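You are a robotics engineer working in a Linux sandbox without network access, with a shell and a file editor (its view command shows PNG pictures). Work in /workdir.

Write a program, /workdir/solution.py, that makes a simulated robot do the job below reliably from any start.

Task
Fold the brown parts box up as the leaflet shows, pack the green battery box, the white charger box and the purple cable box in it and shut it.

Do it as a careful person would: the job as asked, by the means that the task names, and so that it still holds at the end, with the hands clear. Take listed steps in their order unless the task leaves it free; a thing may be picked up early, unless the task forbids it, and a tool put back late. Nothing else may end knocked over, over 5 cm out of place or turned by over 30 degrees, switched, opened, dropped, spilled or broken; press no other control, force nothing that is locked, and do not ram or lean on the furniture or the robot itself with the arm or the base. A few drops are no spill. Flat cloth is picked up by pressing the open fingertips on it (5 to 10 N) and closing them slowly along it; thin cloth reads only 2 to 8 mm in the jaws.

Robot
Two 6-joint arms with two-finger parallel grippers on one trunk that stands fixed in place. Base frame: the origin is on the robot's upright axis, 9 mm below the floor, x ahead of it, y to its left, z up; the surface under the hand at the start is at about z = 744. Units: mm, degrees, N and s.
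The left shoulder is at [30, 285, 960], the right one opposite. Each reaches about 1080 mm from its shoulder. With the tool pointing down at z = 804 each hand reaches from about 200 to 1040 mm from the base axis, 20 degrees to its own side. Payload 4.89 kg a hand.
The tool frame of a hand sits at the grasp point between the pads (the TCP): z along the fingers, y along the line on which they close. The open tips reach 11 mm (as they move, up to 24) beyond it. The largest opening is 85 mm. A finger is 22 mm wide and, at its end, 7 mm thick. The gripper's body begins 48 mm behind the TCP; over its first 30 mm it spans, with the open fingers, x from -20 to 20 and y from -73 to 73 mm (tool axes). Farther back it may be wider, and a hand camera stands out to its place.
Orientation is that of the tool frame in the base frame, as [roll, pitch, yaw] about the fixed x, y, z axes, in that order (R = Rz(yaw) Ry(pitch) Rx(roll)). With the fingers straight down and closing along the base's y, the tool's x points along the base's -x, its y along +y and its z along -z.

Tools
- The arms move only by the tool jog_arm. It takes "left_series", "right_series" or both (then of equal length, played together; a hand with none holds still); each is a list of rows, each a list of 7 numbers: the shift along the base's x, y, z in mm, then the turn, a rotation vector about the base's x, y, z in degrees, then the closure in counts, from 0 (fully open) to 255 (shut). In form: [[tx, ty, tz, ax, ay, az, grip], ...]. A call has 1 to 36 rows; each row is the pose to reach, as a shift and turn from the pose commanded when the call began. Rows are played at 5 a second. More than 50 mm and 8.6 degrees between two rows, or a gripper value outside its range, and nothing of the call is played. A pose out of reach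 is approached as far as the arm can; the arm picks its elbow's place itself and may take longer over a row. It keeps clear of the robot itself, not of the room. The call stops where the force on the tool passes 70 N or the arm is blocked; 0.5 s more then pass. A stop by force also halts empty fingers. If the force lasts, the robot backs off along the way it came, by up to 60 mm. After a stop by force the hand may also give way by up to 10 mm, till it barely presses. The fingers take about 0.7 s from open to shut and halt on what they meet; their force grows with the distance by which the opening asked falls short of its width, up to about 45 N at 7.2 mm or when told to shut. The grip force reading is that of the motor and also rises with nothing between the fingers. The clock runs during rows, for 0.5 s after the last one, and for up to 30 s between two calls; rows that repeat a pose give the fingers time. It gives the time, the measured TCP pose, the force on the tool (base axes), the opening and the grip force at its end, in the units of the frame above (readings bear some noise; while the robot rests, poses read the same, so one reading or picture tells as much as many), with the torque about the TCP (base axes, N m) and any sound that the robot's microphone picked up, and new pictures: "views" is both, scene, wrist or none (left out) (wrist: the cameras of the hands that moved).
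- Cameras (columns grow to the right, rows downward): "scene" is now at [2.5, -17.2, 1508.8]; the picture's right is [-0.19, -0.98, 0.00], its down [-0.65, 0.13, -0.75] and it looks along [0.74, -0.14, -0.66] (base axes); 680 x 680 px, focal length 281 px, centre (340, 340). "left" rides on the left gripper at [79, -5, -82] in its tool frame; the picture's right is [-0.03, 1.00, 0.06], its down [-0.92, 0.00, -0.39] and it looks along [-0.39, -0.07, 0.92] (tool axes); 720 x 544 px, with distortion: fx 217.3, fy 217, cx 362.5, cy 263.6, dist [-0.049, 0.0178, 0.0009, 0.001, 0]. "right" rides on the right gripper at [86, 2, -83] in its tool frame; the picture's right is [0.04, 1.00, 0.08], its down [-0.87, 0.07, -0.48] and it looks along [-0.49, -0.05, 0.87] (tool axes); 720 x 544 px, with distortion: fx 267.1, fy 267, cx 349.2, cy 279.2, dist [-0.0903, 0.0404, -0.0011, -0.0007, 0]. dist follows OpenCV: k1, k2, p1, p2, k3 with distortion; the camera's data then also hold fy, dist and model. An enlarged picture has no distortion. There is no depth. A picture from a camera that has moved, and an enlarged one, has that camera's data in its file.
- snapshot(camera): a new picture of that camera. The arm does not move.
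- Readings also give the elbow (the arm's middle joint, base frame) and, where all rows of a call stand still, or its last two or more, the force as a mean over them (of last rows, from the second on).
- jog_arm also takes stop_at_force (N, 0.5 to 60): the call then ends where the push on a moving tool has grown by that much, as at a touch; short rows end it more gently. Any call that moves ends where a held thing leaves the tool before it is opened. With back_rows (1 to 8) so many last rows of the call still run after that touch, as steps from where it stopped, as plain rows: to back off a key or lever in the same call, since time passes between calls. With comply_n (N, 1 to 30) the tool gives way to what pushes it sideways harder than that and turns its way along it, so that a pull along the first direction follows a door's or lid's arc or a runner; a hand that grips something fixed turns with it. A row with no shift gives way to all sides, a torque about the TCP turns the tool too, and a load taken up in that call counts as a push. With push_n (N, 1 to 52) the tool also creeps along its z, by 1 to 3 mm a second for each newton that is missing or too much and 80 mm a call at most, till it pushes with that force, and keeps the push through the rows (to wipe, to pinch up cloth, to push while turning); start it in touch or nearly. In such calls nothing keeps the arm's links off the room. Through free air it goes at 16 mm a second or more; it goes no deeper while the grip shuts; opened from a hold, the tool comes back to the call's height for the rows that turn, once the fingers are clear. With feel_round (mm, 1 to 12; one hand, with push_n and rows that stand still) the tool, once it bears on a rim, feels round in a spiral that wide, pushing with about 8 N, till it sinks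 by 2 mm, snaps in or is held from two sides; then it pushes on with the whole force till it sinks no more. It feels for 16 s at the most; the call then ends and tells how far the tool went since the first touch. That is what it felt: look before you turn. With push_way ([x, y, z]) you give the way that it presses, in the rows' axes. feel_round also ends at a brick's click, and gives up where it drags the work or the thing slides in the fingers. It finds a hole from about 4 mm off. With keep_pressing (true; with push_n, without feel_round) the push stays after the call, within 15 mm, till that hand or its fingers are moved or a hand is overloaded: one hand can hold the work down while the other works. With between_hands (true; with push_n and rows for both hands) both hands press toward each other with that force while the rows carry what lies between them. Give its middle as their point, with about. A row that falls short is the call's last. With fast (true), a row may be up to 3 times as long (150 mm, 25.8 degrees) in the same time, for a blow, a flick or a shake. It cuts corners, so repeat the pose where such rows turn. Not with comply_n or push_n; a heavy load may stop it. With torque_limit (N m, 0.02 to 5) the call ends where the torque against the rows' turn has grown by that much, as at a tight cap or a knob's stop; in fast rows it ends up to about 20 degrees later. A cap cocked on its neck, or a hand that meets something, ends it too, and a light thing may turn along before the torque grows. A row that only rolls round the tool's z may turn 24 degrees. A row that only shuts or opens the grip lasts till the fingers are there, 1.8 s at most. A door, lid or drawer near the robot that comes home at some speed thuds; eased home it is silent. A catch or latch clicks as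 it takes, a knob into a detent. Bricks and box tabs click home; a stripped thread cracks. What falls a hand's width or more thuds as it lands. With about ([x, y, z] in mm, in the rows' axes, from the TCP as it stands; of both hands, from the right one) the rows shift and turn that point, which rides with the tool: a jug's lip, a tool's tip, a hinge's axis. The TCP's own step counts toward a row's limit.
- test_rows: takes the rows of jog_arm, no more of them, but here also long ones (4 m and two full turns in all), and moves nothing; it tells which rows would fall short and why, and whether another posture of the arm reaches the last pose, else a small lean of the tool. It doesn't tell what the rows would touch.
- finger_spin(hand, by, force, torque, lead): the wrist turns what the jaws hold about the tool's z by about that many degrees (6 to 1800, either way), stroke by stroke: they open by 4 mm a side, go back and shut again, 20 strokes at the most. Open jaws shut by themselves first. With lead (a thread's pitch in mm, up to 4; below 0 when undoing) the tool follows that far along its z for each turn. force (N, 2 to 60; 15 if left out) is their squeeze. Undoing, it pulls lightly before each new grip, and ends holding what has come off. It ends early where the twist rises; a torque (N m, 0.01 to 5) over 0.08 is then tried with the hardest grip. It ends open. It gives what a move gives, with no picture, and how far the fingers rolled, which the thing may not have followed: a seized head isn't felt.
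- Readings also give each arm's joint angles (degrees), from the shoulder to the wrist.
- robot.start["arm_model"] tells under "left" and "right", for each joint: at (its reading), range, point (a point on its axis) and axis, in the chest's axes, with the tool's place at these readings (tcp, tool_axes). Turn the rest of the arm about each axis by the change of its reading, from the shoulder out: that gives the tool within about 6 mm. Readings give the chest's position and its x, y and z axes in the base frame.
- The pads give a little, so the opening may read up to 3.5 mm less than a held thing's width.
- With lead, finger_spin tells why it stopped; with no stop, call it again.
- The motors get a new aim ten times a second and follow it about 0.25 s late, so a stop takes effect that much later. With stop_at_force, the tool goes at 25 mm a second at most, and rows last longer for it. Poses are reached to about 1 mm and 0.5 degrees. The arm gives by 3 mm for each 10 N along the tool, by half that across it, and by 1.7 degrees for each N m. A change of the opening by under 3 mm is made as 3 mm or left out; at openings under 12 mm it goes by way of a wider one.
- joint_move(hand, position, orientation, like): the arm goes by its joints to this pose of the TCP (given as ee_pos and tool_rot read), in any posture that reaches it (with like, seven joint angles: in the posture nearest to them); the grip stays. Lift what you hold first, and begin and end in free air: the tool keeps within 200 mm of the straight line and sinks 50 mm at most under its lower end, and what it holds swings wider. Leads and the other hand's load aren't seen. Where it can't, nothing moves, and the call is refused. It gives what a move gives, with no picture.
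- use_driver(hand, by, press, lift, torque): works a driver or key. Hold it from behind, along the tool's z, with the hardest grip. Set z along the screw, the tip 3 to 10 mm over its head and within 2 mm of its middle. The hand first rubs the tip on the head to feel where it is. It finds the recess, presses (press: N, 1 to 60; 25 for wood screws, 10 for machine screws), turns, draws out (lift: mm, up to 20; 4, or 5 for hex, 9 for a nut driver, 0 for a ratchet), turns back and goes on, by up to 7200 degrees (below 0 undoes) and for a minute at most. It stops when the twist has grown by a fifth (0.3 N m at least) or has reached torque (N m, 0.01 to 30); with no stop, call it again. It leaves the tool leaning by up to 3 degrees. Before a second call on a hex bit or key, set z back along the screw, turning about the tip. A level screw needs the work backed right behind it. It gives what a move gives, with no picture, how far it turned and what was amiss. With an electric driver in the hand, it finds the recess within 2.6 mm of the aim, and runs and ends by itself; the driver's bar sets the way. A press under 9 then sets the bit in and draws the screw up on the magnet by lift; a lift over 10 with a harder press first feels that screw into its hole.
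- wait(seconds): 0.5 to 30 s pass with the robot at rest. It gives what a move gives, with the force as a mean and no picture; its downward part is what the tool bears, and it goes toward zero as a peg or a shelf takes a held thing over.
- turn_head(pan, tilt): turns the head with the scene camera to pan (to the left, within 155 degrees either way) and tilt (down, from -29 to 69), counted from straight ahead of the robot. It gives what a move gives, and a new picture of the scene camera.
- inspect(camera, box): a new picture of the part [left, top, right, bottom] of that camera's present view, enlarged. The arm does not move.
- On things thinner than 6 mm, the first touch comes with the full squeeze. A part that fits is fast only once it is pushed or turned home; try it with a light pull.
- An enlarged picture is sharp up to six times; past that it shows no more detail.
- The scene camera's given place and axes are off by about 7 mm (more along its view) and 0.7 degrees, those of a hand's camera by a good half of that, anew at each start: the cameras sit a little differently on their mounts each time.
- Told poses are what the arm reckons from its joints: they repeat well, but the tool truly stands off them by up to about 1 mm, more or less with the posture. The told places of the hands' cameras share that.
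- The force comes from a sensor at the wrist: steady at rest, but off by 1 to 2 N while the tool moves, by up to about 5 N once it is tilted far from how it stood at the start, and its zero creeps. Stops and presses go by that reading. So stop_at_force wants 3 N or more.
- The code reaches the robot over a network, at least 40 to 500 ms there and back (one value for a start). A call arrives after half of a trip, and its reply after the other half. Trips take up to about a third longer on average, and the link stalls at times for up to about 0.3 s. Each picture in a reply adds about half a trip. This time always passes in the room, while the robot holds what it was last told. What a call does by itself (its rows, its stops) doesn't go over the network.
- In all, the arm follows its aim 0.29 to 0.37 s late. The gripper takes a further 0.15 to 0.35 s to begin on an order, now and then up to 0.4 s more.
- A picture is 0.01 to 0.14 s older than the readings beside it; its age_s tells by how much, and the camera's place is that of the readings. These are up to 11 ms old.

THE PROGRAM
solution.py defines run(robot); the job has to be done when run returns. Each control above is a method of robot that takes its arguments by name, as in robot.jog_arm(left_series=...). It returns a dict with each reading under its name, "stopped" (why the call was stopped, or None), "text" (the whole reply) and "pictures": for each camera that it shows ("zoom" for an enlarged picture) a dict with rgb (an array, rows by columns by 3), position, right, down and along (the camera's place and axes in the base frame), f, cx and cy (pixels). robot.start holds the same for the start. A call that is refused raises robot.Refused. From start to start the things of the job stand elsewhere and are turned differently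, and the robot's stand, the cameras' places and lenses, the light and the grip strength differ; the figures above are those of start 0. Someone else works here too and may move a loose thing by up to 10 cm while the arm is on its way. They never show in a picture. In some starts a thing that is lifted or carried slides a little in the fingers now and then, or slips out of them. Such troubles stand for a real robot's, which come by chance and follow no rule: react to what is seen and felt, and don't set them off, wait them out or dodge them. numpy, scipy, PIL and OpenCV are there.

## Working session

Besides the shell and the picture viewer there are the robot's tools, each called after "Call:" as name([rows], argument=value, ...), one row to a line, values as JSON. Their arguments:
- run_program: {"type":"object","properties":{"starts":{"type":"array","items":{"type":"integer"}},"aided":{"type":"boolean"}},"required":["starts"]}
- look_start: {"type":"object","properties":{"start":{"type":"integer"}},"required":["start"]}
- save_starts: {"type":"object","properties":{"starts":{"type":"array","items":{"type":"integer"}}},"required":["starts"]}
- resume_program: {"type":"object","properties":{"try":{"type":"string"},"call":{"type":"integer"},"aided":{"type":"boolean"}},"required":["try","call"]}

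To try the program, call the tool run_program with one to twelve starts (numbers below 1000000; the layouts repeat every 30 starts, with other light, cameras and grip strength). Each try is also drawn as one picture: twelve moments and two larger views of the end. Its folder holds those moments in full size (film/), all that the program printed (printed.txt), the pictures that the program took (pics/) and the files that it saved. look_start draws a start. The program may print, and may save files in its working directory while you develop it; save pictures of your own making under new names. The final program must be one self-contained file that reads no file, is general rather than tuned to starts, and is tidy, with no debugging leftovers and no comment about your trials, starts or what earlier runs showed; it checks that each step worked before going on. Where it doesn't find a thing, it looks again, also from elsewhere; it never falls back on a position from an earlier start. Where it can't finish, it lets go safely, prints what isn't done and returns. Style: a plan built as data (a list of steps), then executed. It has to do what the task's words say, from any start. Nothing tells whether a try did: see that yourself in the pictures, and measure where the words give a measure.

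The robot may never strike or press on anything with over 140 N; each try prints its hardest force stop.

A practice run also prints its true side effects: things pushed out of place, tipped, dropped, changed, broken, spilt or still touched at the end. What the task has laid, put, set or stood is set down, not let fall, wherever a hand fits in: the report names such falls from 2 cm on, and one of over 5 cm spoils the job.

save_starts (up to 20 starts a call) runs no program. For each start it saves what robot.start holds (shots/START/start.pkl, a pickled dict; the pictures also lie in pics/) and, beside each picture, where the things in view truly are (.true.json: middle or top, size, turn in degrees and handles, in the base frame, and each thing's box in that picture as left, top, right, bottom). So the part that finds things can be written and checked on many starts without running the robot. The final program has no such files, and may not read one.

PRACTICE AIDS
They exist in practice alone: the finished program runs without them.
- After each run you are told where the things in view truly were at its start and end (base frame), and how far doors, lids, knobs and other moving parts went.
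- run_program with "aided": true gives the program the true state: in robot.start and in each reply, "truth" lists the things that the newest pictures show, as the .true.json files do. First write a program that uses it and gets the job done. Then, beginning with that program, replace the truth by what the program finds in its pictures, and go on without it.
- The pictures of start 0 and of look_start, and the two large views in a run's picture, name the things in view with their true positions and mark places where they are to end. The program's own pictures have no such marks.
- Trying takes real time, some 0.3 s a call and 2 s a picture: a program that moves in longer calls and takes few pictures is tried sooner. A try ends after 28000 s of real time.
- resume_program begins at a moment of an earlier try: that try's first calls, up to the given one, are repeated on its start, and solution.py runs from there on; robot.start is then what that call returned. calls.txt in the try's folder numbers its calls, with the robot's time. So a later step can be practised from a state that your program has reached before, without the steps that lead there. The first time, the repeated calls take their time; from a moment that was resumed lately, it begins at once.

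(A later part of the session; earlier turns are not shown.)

```bash
cd /workdir && cat dev/src/42_packing.py
```

```text
# ---------------------------------------------------------------- handling the goods

PLACES = {"green battery box": (-18, 39), "white charger box": (56, -20), "purple cable box": (-35, -27)}
HOVER = 62.0
ALL_TILTS = (0, 12, -12, 24, -24, 36, -36)
Grasp = namedtuple("Grasp", "hand spin tilt")


def width_in(grasp, item):
    return item.size[0 if grasp.spin % 180 else 1]


def grasp_pose(grasp, item, spare):
    """The pose in which the jaws, so much wider than a box, stand round it."""
    ahead = heading(item.bearing + grasp.spin)
    axes = tool_axes(-Z + ahead * tan(grasp.tilt), ahead)
    tip = item.at + Z * (3.5 + PAD_HALF_WIDTH * abs(sin(grasp.tilt))) + ahead * 14 * sin(grasp.tilt)
    return tip_pose(tip, axes, width_in(grasp, item))._replace(opening=min(width_in(grasp, item) + spare, FULL_OPENING))


class Packer(Worker):
    """Picks up, slides and sets down the small boxes."""

    def obstacles(self, name):
        """Points on the carton and on all boxes but this one."""
        corners = [item_corners(item) for other, item in self.items.items() if other != name]
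        rims = [np.linspace(c[4:], np.roll(c[4:], 1, axis=0), 16).reshape(-1, 3) for c in corners]
        return np.vstack([self.carton.marks()[0], *rims, *(rim - Z * 9 for rim in rims)])

    def arm_room(self, hand, poses):
        """The least room that an arm has in these poses, also to the other arm."""
        arms, other = self.rig.arms, HANDS[hand == "left"]
        balls = np.vstack([arms[hand].balls(pose) for pose in poses])
        return min(self.margin(hand, poses), ball_gap(balls, arms[other].balls(self.rig.aim[other])) - 15)

    def room_for(self, name, hand, pose):
        """The least room that a hand has in a pose and above it, also to the carton and the other boxes."""
        above = self.rig.arms[hand].drawn_in(shifted(pose, Z * HOVER))
        room = min(self.arm_room(hand, [pose, above]), 5 * (8 - norm((above.at - pose.at)[:2])))
        if room < 0:
            return room
        points = self.obstacles(name)
        things = np.column_stack([points, np.where(points[:, 2] > self.room.top + 3, -2, -np.inf)])
        return min(room, *(ball_gap(self.rig.arms[hand].balls(p), things) for p in (pose, above)))

    def grasps(self, name, item, tilts=ALL_TILTS):
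        """The grasps that fit a box, the roomy and upright ones first."""
        spins = range(0, 360, 90 if item.size[0] < 62 else 180)
        rated = [(self.room_for(name, hand, grasp_pose(grasp, item, 18)), grasp) for hand in HANDS
                 for grasp in (Grasp(hand, spin, tilt) for spin in spins for tilt in tilts)]

        def cost(room, grasp):
            turned = acos(heading(item.bearing + grasp.spin) @ self.rig.aim[grasp.hand].axes[:, 0])
            return abs(grasp.tilt) - 2 * min(room, 12) + norm(self.rig.aim[grasp.hand].at - item.at) / 40 + turned / 15

        return [grasp for room, grasp in sorted(rated, key=lambda pair: cost(*pair)) if room > 0]

    def search(self, *names):
        """Looks for boxes all over the bench, then again from above its middle and its halves."""
        self.park(FRONT, BACK)
        for along in (None, 0, -170, 170):
            views = [self.eyes.whole(hand) for hand in HANDS] if along is None else self.overlook(
                self.room.point(170, self.room.ends.mean() + along), 180)
            views += [self.eyes.zoom(self.room.point(280, self.room.ends.mean() + side), 380) for side in (-300, 300)]
            views = [self.room.balanced(view) for view in views]
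            names = [name for name in USUAL_SIZES if not self.see_item(name, views) and name in names]
            self.park(FRONT, BACK)
            if not names:
                return
        raise Trouble(f"the {names[0]} is not in sight")

    def approach(self, name, choose):
        """Brings a hand over a box and looks, till the box lies as expected; gives what choose made of it."""
        for _ in range(6):
            if name not in self.items:
                self.search(name)
            item = self.items[name]
            grasp, goal = choose(item)
            if grasp is None:
                return None, None
            pose = shifted(grasp_pose(grasp, item, FULL_OPENING), Z * HOVER)
            self.travel(grasp.hand, self.rig.arms[grasp.hand].drawn_in(pose))
            seen = self.see_item(name, [self.room.balanced(self.eyes.whole(grasp.hand))], item.at)
            if not seen:
                self.search(name)
                continue
            period = 90 if item.size[0] < 62 else 180
            turned = wrap(seen.bearing - item.bearing, period)
            if norm(seen.at - item.at) < 10 and abs(turned) < 8:
                spin = int(round((item.bearing + turned + grasp.spin - seen.bearing) / 90)) * 90
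                return grasp._replace(spin=spin), seen._replace(at=goal.at, bearing=goal.bearing + grasp.spin - spin)
        raise Trouble(f"the {name} could not be made out from near by")

    def pick(self, name, grasp):
        """Lowers the jaws round a box and shuts them no farther than it needs."""
        hand, item = grasp.hand, self.items[name]
        pose, width = grasp_pose(grasp, item, 18), width_in(grasp, item)
        self.rig.move(hand, [shifted(pose, Z * 32)], 12)
        self.rig.move(hand, [pose], 5, stop_at_force=6)
        if self.rig.pose(hand).at[2] > pose.at[2] + 4:
            self.rise(hand, HOVER)
            raise Trouble(f"the fingers met something on their way down to the {name}")
        for asked in width - np.arange(2.5, 12, 3.1):
            self.grip(hand, asked)
            if self.rig.opening(hand) > asked + 2.3:
                self.rig.carrying, self.taken_at = hand, self.rig.aim[hand]
                return
        self.grip(hand, pose.opening)
        self.rise(hand, HOVER)
        raise Trouble(f"the jaws did not meet the {name}")

    def low_route(self, name, arm, start, goal, through):
        """A way for a carried box through these points, no higher than it has to be, and the sum of its heights."""
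        corners = np.array([tip_of(start), *through, tip_of(goal)]) * (1, 1, 0)
        gone = np.append(0, np.cumsum(np.linalg.norm(np.diff(corners, axis=0), axis=1)))
        poses = [start, *arm.glide(start, goal, int(max(gone[-1] / 22, arm.spin(start, goal) / 6)) + 1)]
        spots = np.column_stack([np.interp(np.linspace(0, gone[-1], len(poses)), gone, part) for part in corners.T])
        route = [shifted(pose, spot - tip_of(pose) * (1, 1, 0)) for pose, spot in zip(poses, spots)]
        points, radius = self.obstacles(name), norm(self.items[name].size[:2]) / 2 + 16
        tops = points[:, 2] - self.room.top
        for _ in range(4):
            apart = np.array([np.linalg.norm((points - tip_of(pose))[:, :2], axis=1) for pose in route])
            lifts = np.maximum(tops * (apart < radius), (tops - 25) * (apart < 115)).max(1)
            lifts = ndimage.maximum_filter1d(lifts, 3) + 18
            route = [arm.drawn_in(shifted(pose, Z * (low.at[2] + lift - pose.at[2])))
                     for pose, low, lift in zip(route, poses, lifts)]
        return route, lifts.sum()

    def carry_route(self, name, grasp, goal):
        """The lowest way to a box's goal that leaves the arm room: straight, or round behind the carton."""
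        c, places = self.carton, (self.items[name], goal)
        first, last = (c.point(-195, c.local(place.at)[1], 0) for place in places)
        ends = [grasp_pose(grasp, place, 0) for place in places]
        routes = [self.low_route(name, self.rig.arms[grasp.hand], *ends, way) for way in ([], [last], [first, last])]
        return min(routes, key=lambda found: found[1] - 1000 * min(0, self.arm_room(grasp.hand, found[0])))[0]

    def set_down(self, name, grasp, goal):
        hand, c = grasp.hand, self.carton
        start = self.rig.aim[hand]
        *route, pose = (p._replace(opening=start.opening)
                        for p in (*self.carry_route(name, grasp, goal), grasp_pose(grasp, goal, 0)))
        self.rig.move(hand, [shifted(start, Z * 8), *route], 28)
        self.look()
        if c.apart(self.carton) > 15:
            raise Trouble("the carton has been moved")
        self.rig.move(hand, [shifted(pose, Z * 30)], 20)
        self.put(hand, 35)
        self.items[name] = goal

    def put_back(self):
        self.travel(self.rig.carrying, shifted(self.taken_at, Z * 15))
        self.put(self.rig.carrying, 20)

    def put(self, hand, depth):
        """Lowers what a hand carries till it stands, and lets go of it."""
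        self.rig.move(hand, [shifted(self.rig.aim[hand], -Z * depth)], 3, stop_at_force=3.5)
        self.rig.carrying = None
        self.grip(hand, min(self.rig.opening(hand) + 9, FULL_OPENING))
        self.rise(hand, 80)

    def transfer(self, name, goals, tilts):
        """Carries a box to the first of the goals that a grasp serves; gives the hand, or None if there is none."""
        def choose(item):
            for grasp in self.grasps(name, item, tilts):
                places = (item._replace(at=at, bearing=bearing - grasp.spin) for at, bearing in goals)
                served = (goal for goal in places if self.arm_room(
                    grasp.hand, [shifted(grasp_pose(grasp, goal, 9), Z * up) for up in (0, 80)]) > 0)
                for goal in islice(served, 3):
                    if self.arm_room(grasp.hand, self.carry_route(name, grasp, goal)) > 0:
                        return grasp, goal
            return None, None

        grasp, goal = self.approach(name, choose)
        if grasp is None:
            return None
        self.pick(name, grasp)
        try:
            self.set_down(name, grasp, goal)
        except Slipped:
            self.rig.carrying = None
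            self.rise(grasp.hand, HOVER)
            del self.items[name]
            raise
        return grasp.hand

    def slides(self, name):
        """Ways to draw a box with a fingertip, as hand, pose and shift; first those that end where it can be grasped."""
        item, points = self.items[name], self.obstacles(name)
        points[:, 2] = self.room.top + 5

        def leeway(shift):
            there = item._replace(at=item.at + shift)
            corners = item_corners(there)
            return min(*item_gap(there, points), *self.room.inside(corners), *self.room.free(corners), 12)

        leans = [heading(angle) * tan(lean) for lean in (15, 30, 45, 55, 62) for angle in range(90, 271, 15)]
        poses = [tip_pose(item.at + Z * item.size[2] - axes[:, 0] * PAD_HALF_WIDTH, axes)
                 for axes in (tool_axes(-Z - lean, lean) for lean in leans)]
        touches = [(hand, pose) for pose in poses for hand in HANDS if self.room_for(name, hand, pose) > 4]
        shifts = [heading(angle) * far for far in (50, 90, 130, 180, 240) for angle in range(0, 360, 20)]
        shifts = [shift for shift in shifts if min(map(leeway, np.linspace(0, shift, 11))) > leeway(0) - 1]
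        served = (shift for shift in shifts
                  if all(self.grasps(name, item._replace(at=item.at + shift * share), (0,)) for share in (0.7, 1)))
        for shift in chain(served, sorted(shifts, key=lambda shift: norm(item.at + shift - self.spot.origin))):
            for hand, pose in touches:
                if all(self.room_for(name, hand, shifted(pose, shift * share)) > 4 for share in (1, 0.65, 0.3)):
                    yield hand, pose, shift

    def slide(self, name):
        hand, pose, shift = next(self.slides(name), [None] * 3)
        if not hand:
            raise Trouble(f"no hand gets at the {name}")
        self.travel(hand, shifted(pose, Z * 12))
        if self.rig.move(hand, [shifted(pose, -Z * 8)], 2, stop_at_force=3):
            pressed = shifted(self.rig.aim[hand], -Z * 2.5)
            self.rig.move(hand, [pressed, shifted(pressed, shift)], 8)
        self.rise(hand, HOVER)
        self.search(name)

    def set_aside(self, name, keep_clear):
        """Puts a box down on a free spot near the carton but outside these cells, or else slides it."""
        room, item = self.room, self.items[name]
        free = distance_from(keep_clear | covered(
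            item_corners(other, 25)[:4] for other in self.items.values() if other is not item))
        spots = map_points(room.top)[::6, ::6][free[::6, ::6] > item.size[0] / 2 + 15]
        spots = spots[(room.inside(spots) > 70) & (room.free(spots) > 90)]
        spots = sorted(spots, key=lambda at: norm(at - item.at) + 1.5 * norm(at - self.carton.origin))
        bearing = atan2(-room.inward[1], -room.inward[0])
        goals = ((at, bearing) for at in spots if self.grasps(name, Item(at + room.inward * 15, bearing, item.size), (0,)))
        if not self.transfer(name, list(islice(goals, 60)), ALL_TILTS):
            self.slide(name)

    def overhang(self, name):
        """How far a box reaches beyond the part of the carton's floor that the wings and the flap leave free."""
        return (np.abs(self.carton.local(item_corners(self.items[name]))[:, :2] - (0, 5)) - (93, 71)).max()

    def pack(self, name):
        """Lays a box on the carton's floor, by way of a better place if it lies awkwardly."""
        for _ in range(5):
            self.park(FRONT, BACK)
            views, c = self.look("back wall"), self.carton
            if name not in self.items or name in self.laid_in and not shows(name, views, self.room, self.items[name]):
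                self.search(name)
            if self.overhang(name) < 0:
                return
            goals = [(c.point(*PLACES[name], CARD), c.bearing - 90 * c.handed + more) for more in (0, 180)]
            if self.transfer(name, goals, ALL_TILTS[:3]):
                self.laid_in.add(name)
            elif self.overhang(name) < 15:
                return
            else:
                self.set_aside(name, distance_from(covered(map(c.outline, PANELS))) < 45)
        raise Trouble(f"the {name} does not lie in the carton")

    def check_contents(self):
        for name in PLACES:
            self.pack(name)
```

```bash
cd /workdir && cat dev/src/10_base.py dev/src/40_worker.py
```

```text
"""Fold a one-piece mailer box from its flat blank, pack three small boxes in it and shut it.

Lengths are in mm, angles in degrees and forces in N.
"""
from collections import namedtuple
from contextlib import suppress
from itertools import chain, islice

import cv2
import numpy as np
from scipy import ndimage, optimize
from scipy.spatial.transform import Rotation

X, Y, Z = np.eye(3)
HANDS = ("left", "right")


class Trouble(Exception):
    """A step did not work."""


# ---------------------------------------------------------------- geometry

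def vec(*parts):
    return np.array(parts, float)


def norm(v):
    return float(np.linalg.norm(v))


def unit(v):
    return np.asarray(v, float) / max(norm(v), 1e-9)


def sin(angle):
    return np.sin(np.radians(angle))


def cos(angle):
    return np.cos(np.radians(angle))


def tan(angle):
    return np.tan(np.radians(angle))


def atan2(y, x):
    return np.degrees(np.arctan2(y, x))


def acos(c):
    return np.degrees(np.arccos(np.clip(c, -1, 1)))


def wrap(angle, period=360):
    return (angle + period / 2) % period - period / 2


def cross(a, b):
    return vec(a[1] * b[2] - a[2] * b[1], a[2] * b[0] - a[0] * b[2], a[0] * b[1] - a[1] * b[0])


def turn(axis, angle):
    return cv2.Rodrigues(unit(axis) * np.radians(angle))[0]


def turn_between(a, b):
    """Rotation vector that takes the axes a to the axes b."""
    return Rotation.from_matrix(b @ a.T).as_rotvec(degrees=True)


def heading(angle):
    return vec(cos(angle), sin(angle), 0)


def tool_axes(pointing, camera_side):
    """Axes of a tool whose fingers point one way, with its camera toward the other."""
    z = unit(pointing)
    x = unit(camera_side - z * (camera_side @ z))
    return np.column_stack([x, cross(z, x), z])


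def spaced(first, last, step):
    return np.linspace(first, last, int(np.ceil(abs(last - first) / step)) + 1)


def within(points, outline):
    """How far plane points lie inside a convex outline."""
    edges = np.roll(outline, -1, axis=0) - outline
    normals = np.column_stack([edges[:, 1], -edges[:, 0]]) / np.hypot(edges[:, 0], edges[:, 1])[:, None]
    normals *= np.sign(np.sum(normals * (outline.mean(0) - outline)[:, :2], axis=1))[:, None]
    return (points[..., :2] @ normals.T - np.sum(normals * outline[:, :2], axis=1)).min(-1)


# ---------------------------------------------------------------- arms

Pose = namedtuple("Pose", "at axes opening")

PAD_HALF_WIDTH = 11.0
FINGER_THICKNESS = 7.0
FULL_OPENING = 85.0


def tip_length(opening):
    """How far the fingertips reach beyond the TCP; they swing on links of 57.5 mm."""
    return np.sqrt(57.5 ** 2 - (opening / 2 - 5.7) ** 2) - 33.2


def tip_pose(tip, axes, opening=0.0):
    return Pose(tip - axes[:, 2] * tip_length(opening), axes, opening)


def tip_of(pose):
    return pose.at + pose.axes[:, 2] * tip_length(pose.opening)


def tip_extent(axes, way):
    """How far the shut fingertips stand out from their middle in that direction."""
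    return PAD_HALF_WIDTH * abs(axes[:, 0] @ way) + FINGER_THICKNESS * abs(axes[:, 1] @ way)


def shifted(pose, by):
    return pose._replace(at=pose.at + by)


def hand_balls(pose):
    """Balls (x, y, z, radius) that cover the gripper and its camera, the fingertips first."""
    half, tip = pose.opening / 2, tip_length(pose.opening)
    fingers = [(half + 4, tip - 9, 12), (half + 5, tip - 25, 12), (half + 7, tip - 41, 13),
               (0.8 * half + 18, tip - 59, 19), (0.45 * half + 36, -58, 22), (35, -76, 27)]
    balls = np.array([(0, s * y, z, r) for y, z, r in fingers for s in (1, -1)] + [
        (0, 0, -76, 28), (0, 0, -118, 42), (-40, 0, -101, 21), (0, 0, -160, 42), (0, 0, -200, 44),
        (82, 0, -97, 23)])
    return np.column_stack([balls[:, :3] @ pose.axes.T + pose.at, balls[:, 3]])


def ball_gap(these, those):
    return (np.linalg.norm(these[:, None, :3] - those[:, :3], axis=2) - these[:, None, 3] - those[:, 3]).min()


class Arm:
    """Closed-form kinematics of one arm; the right arm is solved as the left one's mirror image."""

    def __init__(self, hand, start):
        model = start["arm_model"][hand]
        self.mirror = vec(1, 1 if hand == "left" else -1, 1)
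        points = np.array(model["point"]) * self.mirror
        tcp = np.array(model["tcp"]) * self.mirror
        across = unit(model["axis"][1]) * self.mirror
        flat = lambda v: norm(v - across * (v @ across))
        self.shoulder = points[0] + np.array(start["chest position"]) * self.mirror
        self.base = self.shoulder * self.mirror
        self.upper, self.fore = flat(points[3] - points[1]), flat(points[4] - points[3])
        self.offset = abs((points[5] - points[0]) @ across)
        self.knuckle = abs((points[6] - points[5]) @ (unit(model["axis"][5]) * self.mirror))
        self.length = abs((tcp - points[5]) @ (unit(model["axis"][6]) * self.mirror))
        self.limits = np.delete(np.array(model["range"]), 2, axis=0)

    def wrist(self, at, pointing):
        """Wrist point, heading, sideways axis and knuckle direction, all mirrored."""
        centre = (at - self.length * pointing) * self.mirror
        out = centre - self.shoulder
        bearing = atan2(out[1], out[0]) + 90 - acos(self.offset / max(norm(out[:2]), self.offset))
        side = heading(bearing + 90)
        return centre, bearing, side, unit(cross(pointing * self.mirror, side))

    def solve(self, pose):
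        """Joint angles, spare reach, and the arm's skeleton from the elbow to the wrist."""
        x, z = pose.axes[:, 0] * self.mirror, pose.axes[:, 2] * self.mirror
        centre, bearing, side, knuckle = self.wrist(pose.at, pose.axes[:, 2])
        ahead = heading(bearing)
        root = centre - self.knuckle * knuckle
        out, up = (root - self.shoulder) @ ahead, root[2] - self.shoulder[2]
        span = np.hypot(out, up)
        elbow = acos((span ** 2 - self.upper ** 2 - self.fore ** 2) / (2 * self.upper * self.fore))
        lift = atan2(out, up) - atan2(self.fore * sin(elbow), self.upper + self.fore * cos(elbow))
        joints = vec(-bearing, lift, elbow, lift + elbow + atan2(knuckle[2], knuckle @ ahead),
                     acos(-z @ side), atan2(x @ cross(z, knuckle), -x @ knuckle))
        bend = self.shoulder + self.upper * (ahead * sin(lift) + Z * cos(lift))
        skeleton = np.array([bend, root + side * self.offset, root, centre]) * self.mirror
        return joints, self.upper + self.fore - span, skeleton

    def balls(self, pose):
        """Balls that cover the hand and the arm."""
        bend, end, root, centre = self.solve(pose)[2]
        inward = root - end
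        links = [(centre, centre - 25 * pose.axes[:, 2], 46, 2), (centre + 0.2 * (centre - root), root, 46, 4),
                 (root, end - 0.15 * inward, 47, 4), (end, bend, 48, 8),
                 (bend + 0.15 * inward, bend + 1.25 * inward, 70, 4), (bend + inward, self.base + inward, 62, 7)]
        return np.vstack([hand_balls(pose)] + [np.linspace([*a, r], [*b, r], n) for a, b, r, n in links])

    def slack(self, pose):
        """Distance from the nearest limit of the arm or from the trunk; below zero the pose is out of reach."""
        joints, spare, skeleton = self.solve(pose)
        ends = np.delete(np.minimum(joints - self.limits[:, 0], self.limits[:, 1] - joints), 2)
        trunk = np.maximum(skeleton[1:, 0] - 224, skeleton[1:, 2] - 882).min()
        return min(spare - 8, 3 * (ends.min() - 5), 3 * (75 - abs(joints[4] - 90)), 6 * (156 - joints[2]), trunk)

    def drawn_in(self, pose):
        """The pose, moved toward the shoulder if it is beyond the stretched arm."""
        while self.solve(pose)[1] < 9:
            pose = shifted(pose, 3 * unit((self.base - pose.at) * (1, 1, 0)))
        return pose

    def spin(self, first, last):
        """How far the tool turns on its way between two poses."""
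        swing = acos(first.axes[:, 2] @ last.axes[:, 2])
        roll = self.solve(first)[0][5] - self.solve(last)[0][5]
        return max(np.hypot(swing, roll), norm(turn_between(first.axes, last.axes)))

    def glide(self, first, last, count):
        """Poses on a straight line, with the wrist rolling the way that its joint allows."""
        rolls = self.solve(first)[0][5], self.solve(last)[0][5]
        poses = []
        for share in np.linspace(0, 1, count + 1)[1:]:
            at = first.at + (last.at - first.at) * share
            z = unit(first.axes[:, 2] * (1 - share) + last.axes[:, 2] * share)
            knuckle = self.wrist(at, z)[3]
            roll = rolls[0] + (rolls[1] - rolls[0]) * share
            x = (cross(z * self.mirror, knuckle) * sin(roll) - knuckle * cos(roll)) * self.mirror
            poses.append(Pose(at, tool_axes(z, x), last.opening))
        return poses


class Slipped(Trouble):
    """What a hand carried has left it."""


class Rig:
    """Moves the hands through absolute poses and keeps the newest readings."""

    def __init__(self, robot):
        self.robot = robot
        self.reply = robot.start
        self.arms = {hand: Arm(hand, robot.start) for hand in HANDS}
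        self.aim = {hand: self.pose(hand) for hand in HANDS}
        self.carrying, self.clicks, self.way_back = None, 0, {}

    def note(self, reply):
        self.reply = reply
        self.clicks += str(reply.get("heard")).count("click")

    def pose(self, hand):
        axes = Rotation.from_euler("xyz", self.reply[hand + "_tool_rot"], degrees=True).as_matrix()
        return Pose(vec(*self.reply[hand + "_ee_pos"]), axes, min(self.opening(hand), FULL_OPENING))

    def opening(self, hand):
        return float(self.reply[hand + "_grip_width"])

    def force(self, hand):
        return vec(*self.reply.get(hand + "_mean force", self.reply[hand + "_ft_force"]))

    def rest(self, seconds=0.5):
        self.note(self.robot.wait(seconds=seconds))

    def rows(self, hand, poses, step):
        """The poses, filled in so that no row is longer than step or turns too far."""
        rows, last = [], self.aim[hand]
        for pose in poses:
            spin = turn_between(last.axes, pose.axes)
            count = int(np.ceil(max(norm(pose.at - last.at) / step, norm(spin) / 8, 1e-3)))
            for share in np.arange(1, count + 1) / count:
                rows.append(Pose(last.at + (pose.at - last.at) * share,
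                                 turn(spin, norm(spin) * share) @ last.axes, pose.opening))
            last = pose
        return rows

    def play(self, paths, step=45.0, **options):
        """Runs the hands along their paths; true if a touch that was asked for ended the move."""
        rows = {hand: self.rows(hand, poses, step) for hand, poses in paths.items()}
        count = max(map(len, rows.values()))
        rows = {hand: [self.aim[hand], *r, *r[-1:] * (count - len(r))] for hand, r in rows.items()}
        self.way_back = {}
        for first in range(0, count, 36):
            parts, series = {hand: r[first:first + 37] for hand, r in rows.items()}, {}
            for hand, (origin, *part) in parts.items():
                series[hand + "_series"] = [
                    [*(p.at - origin.at).tolist(), *turn_between(origin.axes, p.axes).tolist(),
                     int(round(255 * (1 - p.opening / FULL_OPENING)))] for p in part]
            self.note(self.robot.jog_arm(**series, **options))
            why = self.reply["stopped"] or ("out of reach" if "out of reach" in self.reply["text"] else "")
            for hand, part in parts.items():
                self.aim[hand] = self.pose(hand)._replace(opening=part[-1].opening) if why else part[-1]
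            if not why:
                continue
            done = first + min(np.argmin([norm(p.at - self.aim[hand].at) for p in part]) for hand, part in parts.items())
            self.way_back = {hand: r[done::-1][:7] for hand, r in rows.items()}
            if "stop_at_force" in options and "force" in why:
                return True
            if "left the tool" not in why:
                raise Trouble(f"a move of the {' and '.join(rows)} hand fell short: {why}")
            if self.carrying in rows:
                raise Slipped("it slipped out of the fingers")
            return self.play({hand: r[max(done, 1):] for hand, r in rows.items()}, step, **options)
        return False

    def back_off(self):
        """Goes back a little the way that a stopped move came."""
        if self.way_back:
            self.play(self.way_back, 20)

    def move(self, hand, poses, step=45.0, **options):
        return self.play({hand: poses}, step, **options)

    def settle(self, hand):
        """In free air the aim is where the hand stands, even after a stop has shifted it."""
        pose = self.pose(hand)
        if norm(pose.at - self.aim[hand].at) > 2.5 or norm(turn_between(pose.axes, self.aim[hand].axes)) > 1.5:
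            self.rest()
            self.aim[hand] = self.pose(hand)._replace(opening=self.aim[hand].opening)

    def route(self, hand, goal, height):
        """Up until all of the hand is above a height, across, and down to the goal."""
        arm = self.arms[hand]
        up, over = (arm.drawn_in(shifted(pose, Z * max(0, height - (hand_balls(pose) @ (0, 0, 1, -1)).min())))
                    for pose in (self.aim[hand], goal))
        return [up, *arm.glide(up, over, int(max(norm(over.at - up.at) / 44, arm.spin(up, over) / 7)) + 1), goal]


# ---------------------------------------------------------------- looking and moving about

USUAL_BENCH_HEIGHT = 740.0
FRONT, BACK = "front", "back"
LIDWARD, FRONTWARD = (0, 1, 0), (0, -1, 0)


class Worker:
    """Knows the scene and gets about in it. The front hand works at the front wall, the back hand at the lid."""

    def __init__(self, robot):
        self.rig = Rig(robot)
        self.eyes = Eyes(robot, self.rig)
        self.carton = self.room = self.spot = self.held = self.taken_at = None
        self.items, self.laid_in = {}, set()

    def hand(self, role):
        return HANDS[(role == FRONT) != (self.carton.handed > 0)]

    def margin(self, hand, poses):
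        """The least room that an arm has in these poses: to its limits, the walls and the tall things."""
        arm = self.rig.arms[hand]
        return min(min(arm.slack(pose), self.room.clearance(arm.balls(pose))) for pose in poses)

    def travel(self, hand, goal):
        """Takes a hand to the goal over the carton, and over the tall things if they are in the way."""
        routes = [self.rig.route(hand, goal, self.room.top + height)
                  for height in (max(self.carton.height() + 30, 55), LEVELS[-1] + 20)]
        self.rig.move(hand, max(routes, key=lambda route: min(5, round(self.margin(hand, route) / 5) * 5)))
        self.rig.settle(hand)

    def rise(self, hand, by):
        aim = self.rig.aim[hand]
        self.rig.move(hand, [self.rig.arms[hand].drawn_in(shifted(aim, Z * up)) for up in (12, 24, by)], 30)
        self.rig.settle(hand)

    def grip(self, hand, opening):
        self.rig.move(hand, [self.rig.aim[hand]._replace(opening=opening)] * 2)

    def park(self, *roles):
        """Takes hands aside, from where their cameras look at the carton."""
        for role in roles:
            side = -1 if role == FRONT else 1
            pose = tip_pose(self.spot.point(100, side * 270, 200), self.spot.leaning(0, side * 15))
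            if norm(pose.at - self.rig.aim[self.hand(role)].at) > 20:
                self.travel(self.hand(role), pose)

    def overlook(self, middle, facing):
        """Views from both hands high over a point, with the cameras on the robot's side (180) or the far one (0)."""
        ahead = atan2(middle[1], middle[0])
        routes = {}
        for hand, side in zip(HANDS, (90, -90)):
            arm, tip = self.rig.arms[hand], middle + 190 * heading(ahead + side) - 25 * heading(ahead + facing)
            poses = [arm.drawn_in(tip_pose(tip + Z * 300, tool_axes(-Z, heading(ahead + facing + off))))
                     for off in (0, 20, -20, 40, -40)]
            routes[hand] = self.rig.route(hand, max(poses, key=lambda p: min(arm.slack(p), 0)), middle[2] + 290)
        self.rig.play(routes)
        return [self.eyes.whole(hand) for hand in HANDS]

    def survey(self):
        """Finds the blank, learns from it how the cameras sit, feels the bench's height and maps the room."""
        eyes = self.eyes
        for pan in (0, -35, 35, None):
            blank, score = spot_blank(eyes.first.values(), USUAL_BENCH_HEIGHT)
            if score > 0.42:
                break
            if pan is None:
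                raise Trouble("the flat blank is not in sight")
            eyes.turn_head(pan)
        middle = blank.point(0, 70, 0)
        views = [*self.overlook(middle, 180), *self.overlook(middle, 0), eyes.zoom(middle, 340)]
        blank = spot_blank(views, USUAL_BENCH_HEIGHT)[0]
        self.map_room(views, blank, False)
        if min(agreement([view], self.carton) for view in views) < 0.5:
            raise Trouble("the views of the blank disagree")
        self.map_room(views, self.carton.changed(shift=Z * self.feel_bench()), True)
        before = self.carton
        self.look()
        if before.apart(self.carton) > 15:
            raise Trouble("the blank has been moved")

    def map_room(self, views, blank, felt):
        self.carton, self.eyes.mounts = calibrate(views, blank, felt)
        older = list(self.eyes.first.values())
        for view in older:
            view.mounted(self.eyes.mounts[view.camera])
        self.room = Room(views + older, self.eyes.first["scene"], self.carton)
        self.carton.handed = 1 if heading(self.carton.bearing) @ self.room.leftward < 0 else -1
        self.items = {}
        for name in USUAL_SIZES:
            if not self.see_item(name, views):
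                self.see_item(name, views + older)

    def feel_bench(self):
        """Touches the blank, and tells how much higher it lies than the pictures made it."""
        options = [(hand, tip_pose(self.carton.point(x, y, 18), tool_axes(-Z, -self.room.inward)))
                   for x, y in ((0, 0), (0, 100), (-50, -50), (50, -50), (0, 200)) for hand in HANDS]
        hand, pose = max(options, key=lambda option: min(
            40, self.margin(option[0], option[1:]), self.room.inside(option[1].at),
            *(item_gap(item, option[1].at) - 50 for item in self.items.values())))
        other = HANDS[hand == "left"]
        aside = self.rig.aim[other]._replace(axes=pose.axes)
        away = self.room.leftward * (1 if other == "left" else -1)
        aside = self.rig.arms[other].drawn_in(shifted(aside, away * max(0, 280 - (aside.at - pose.at) @ away)))
        self.rig.play({h: self.rig.route(h, p, self.room.top + 290) for h, p in ((hand, pose), (other, aside))})
        if not self.rig.move(hand, [shifted(pose, -Z * 34)], 2, stop_at_force=4):
            raise Trouble("the hand did not meet the blank")
        higher = tip_of(self.rig.pose(hand))[2] - CARD - 0.5 - self.room.top
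        self.rise(hand, 70)
        if abs(higher) > 12:
            raise Trouble("the hand met something else than the blank")
        return higher

    def see_item(self, name, views, near=None):
        others = [item for other, item in self.items.items() if other != name and name.startswith("white")]
        item = find_item(name, views, self.room, others, near)
        if item:
            self.items[name] = item
        return item

    def look(self, *loose):
        """Brings the carton's place and angles up to date, and gives the views; loose panels may stand anyhow."""
        views = [self.eyes.zoom(self.carton.point(0, 70, 30), 330), *map(self.eyes.whole, HANDS)]
        carton = track([self.room.balanced(view) for view in views], self.carton, loose)
        if agreement(views, carton) < 0.5:
            raise Trouble("the carton does not look as it should")
        self.carton = carton
        return views
```

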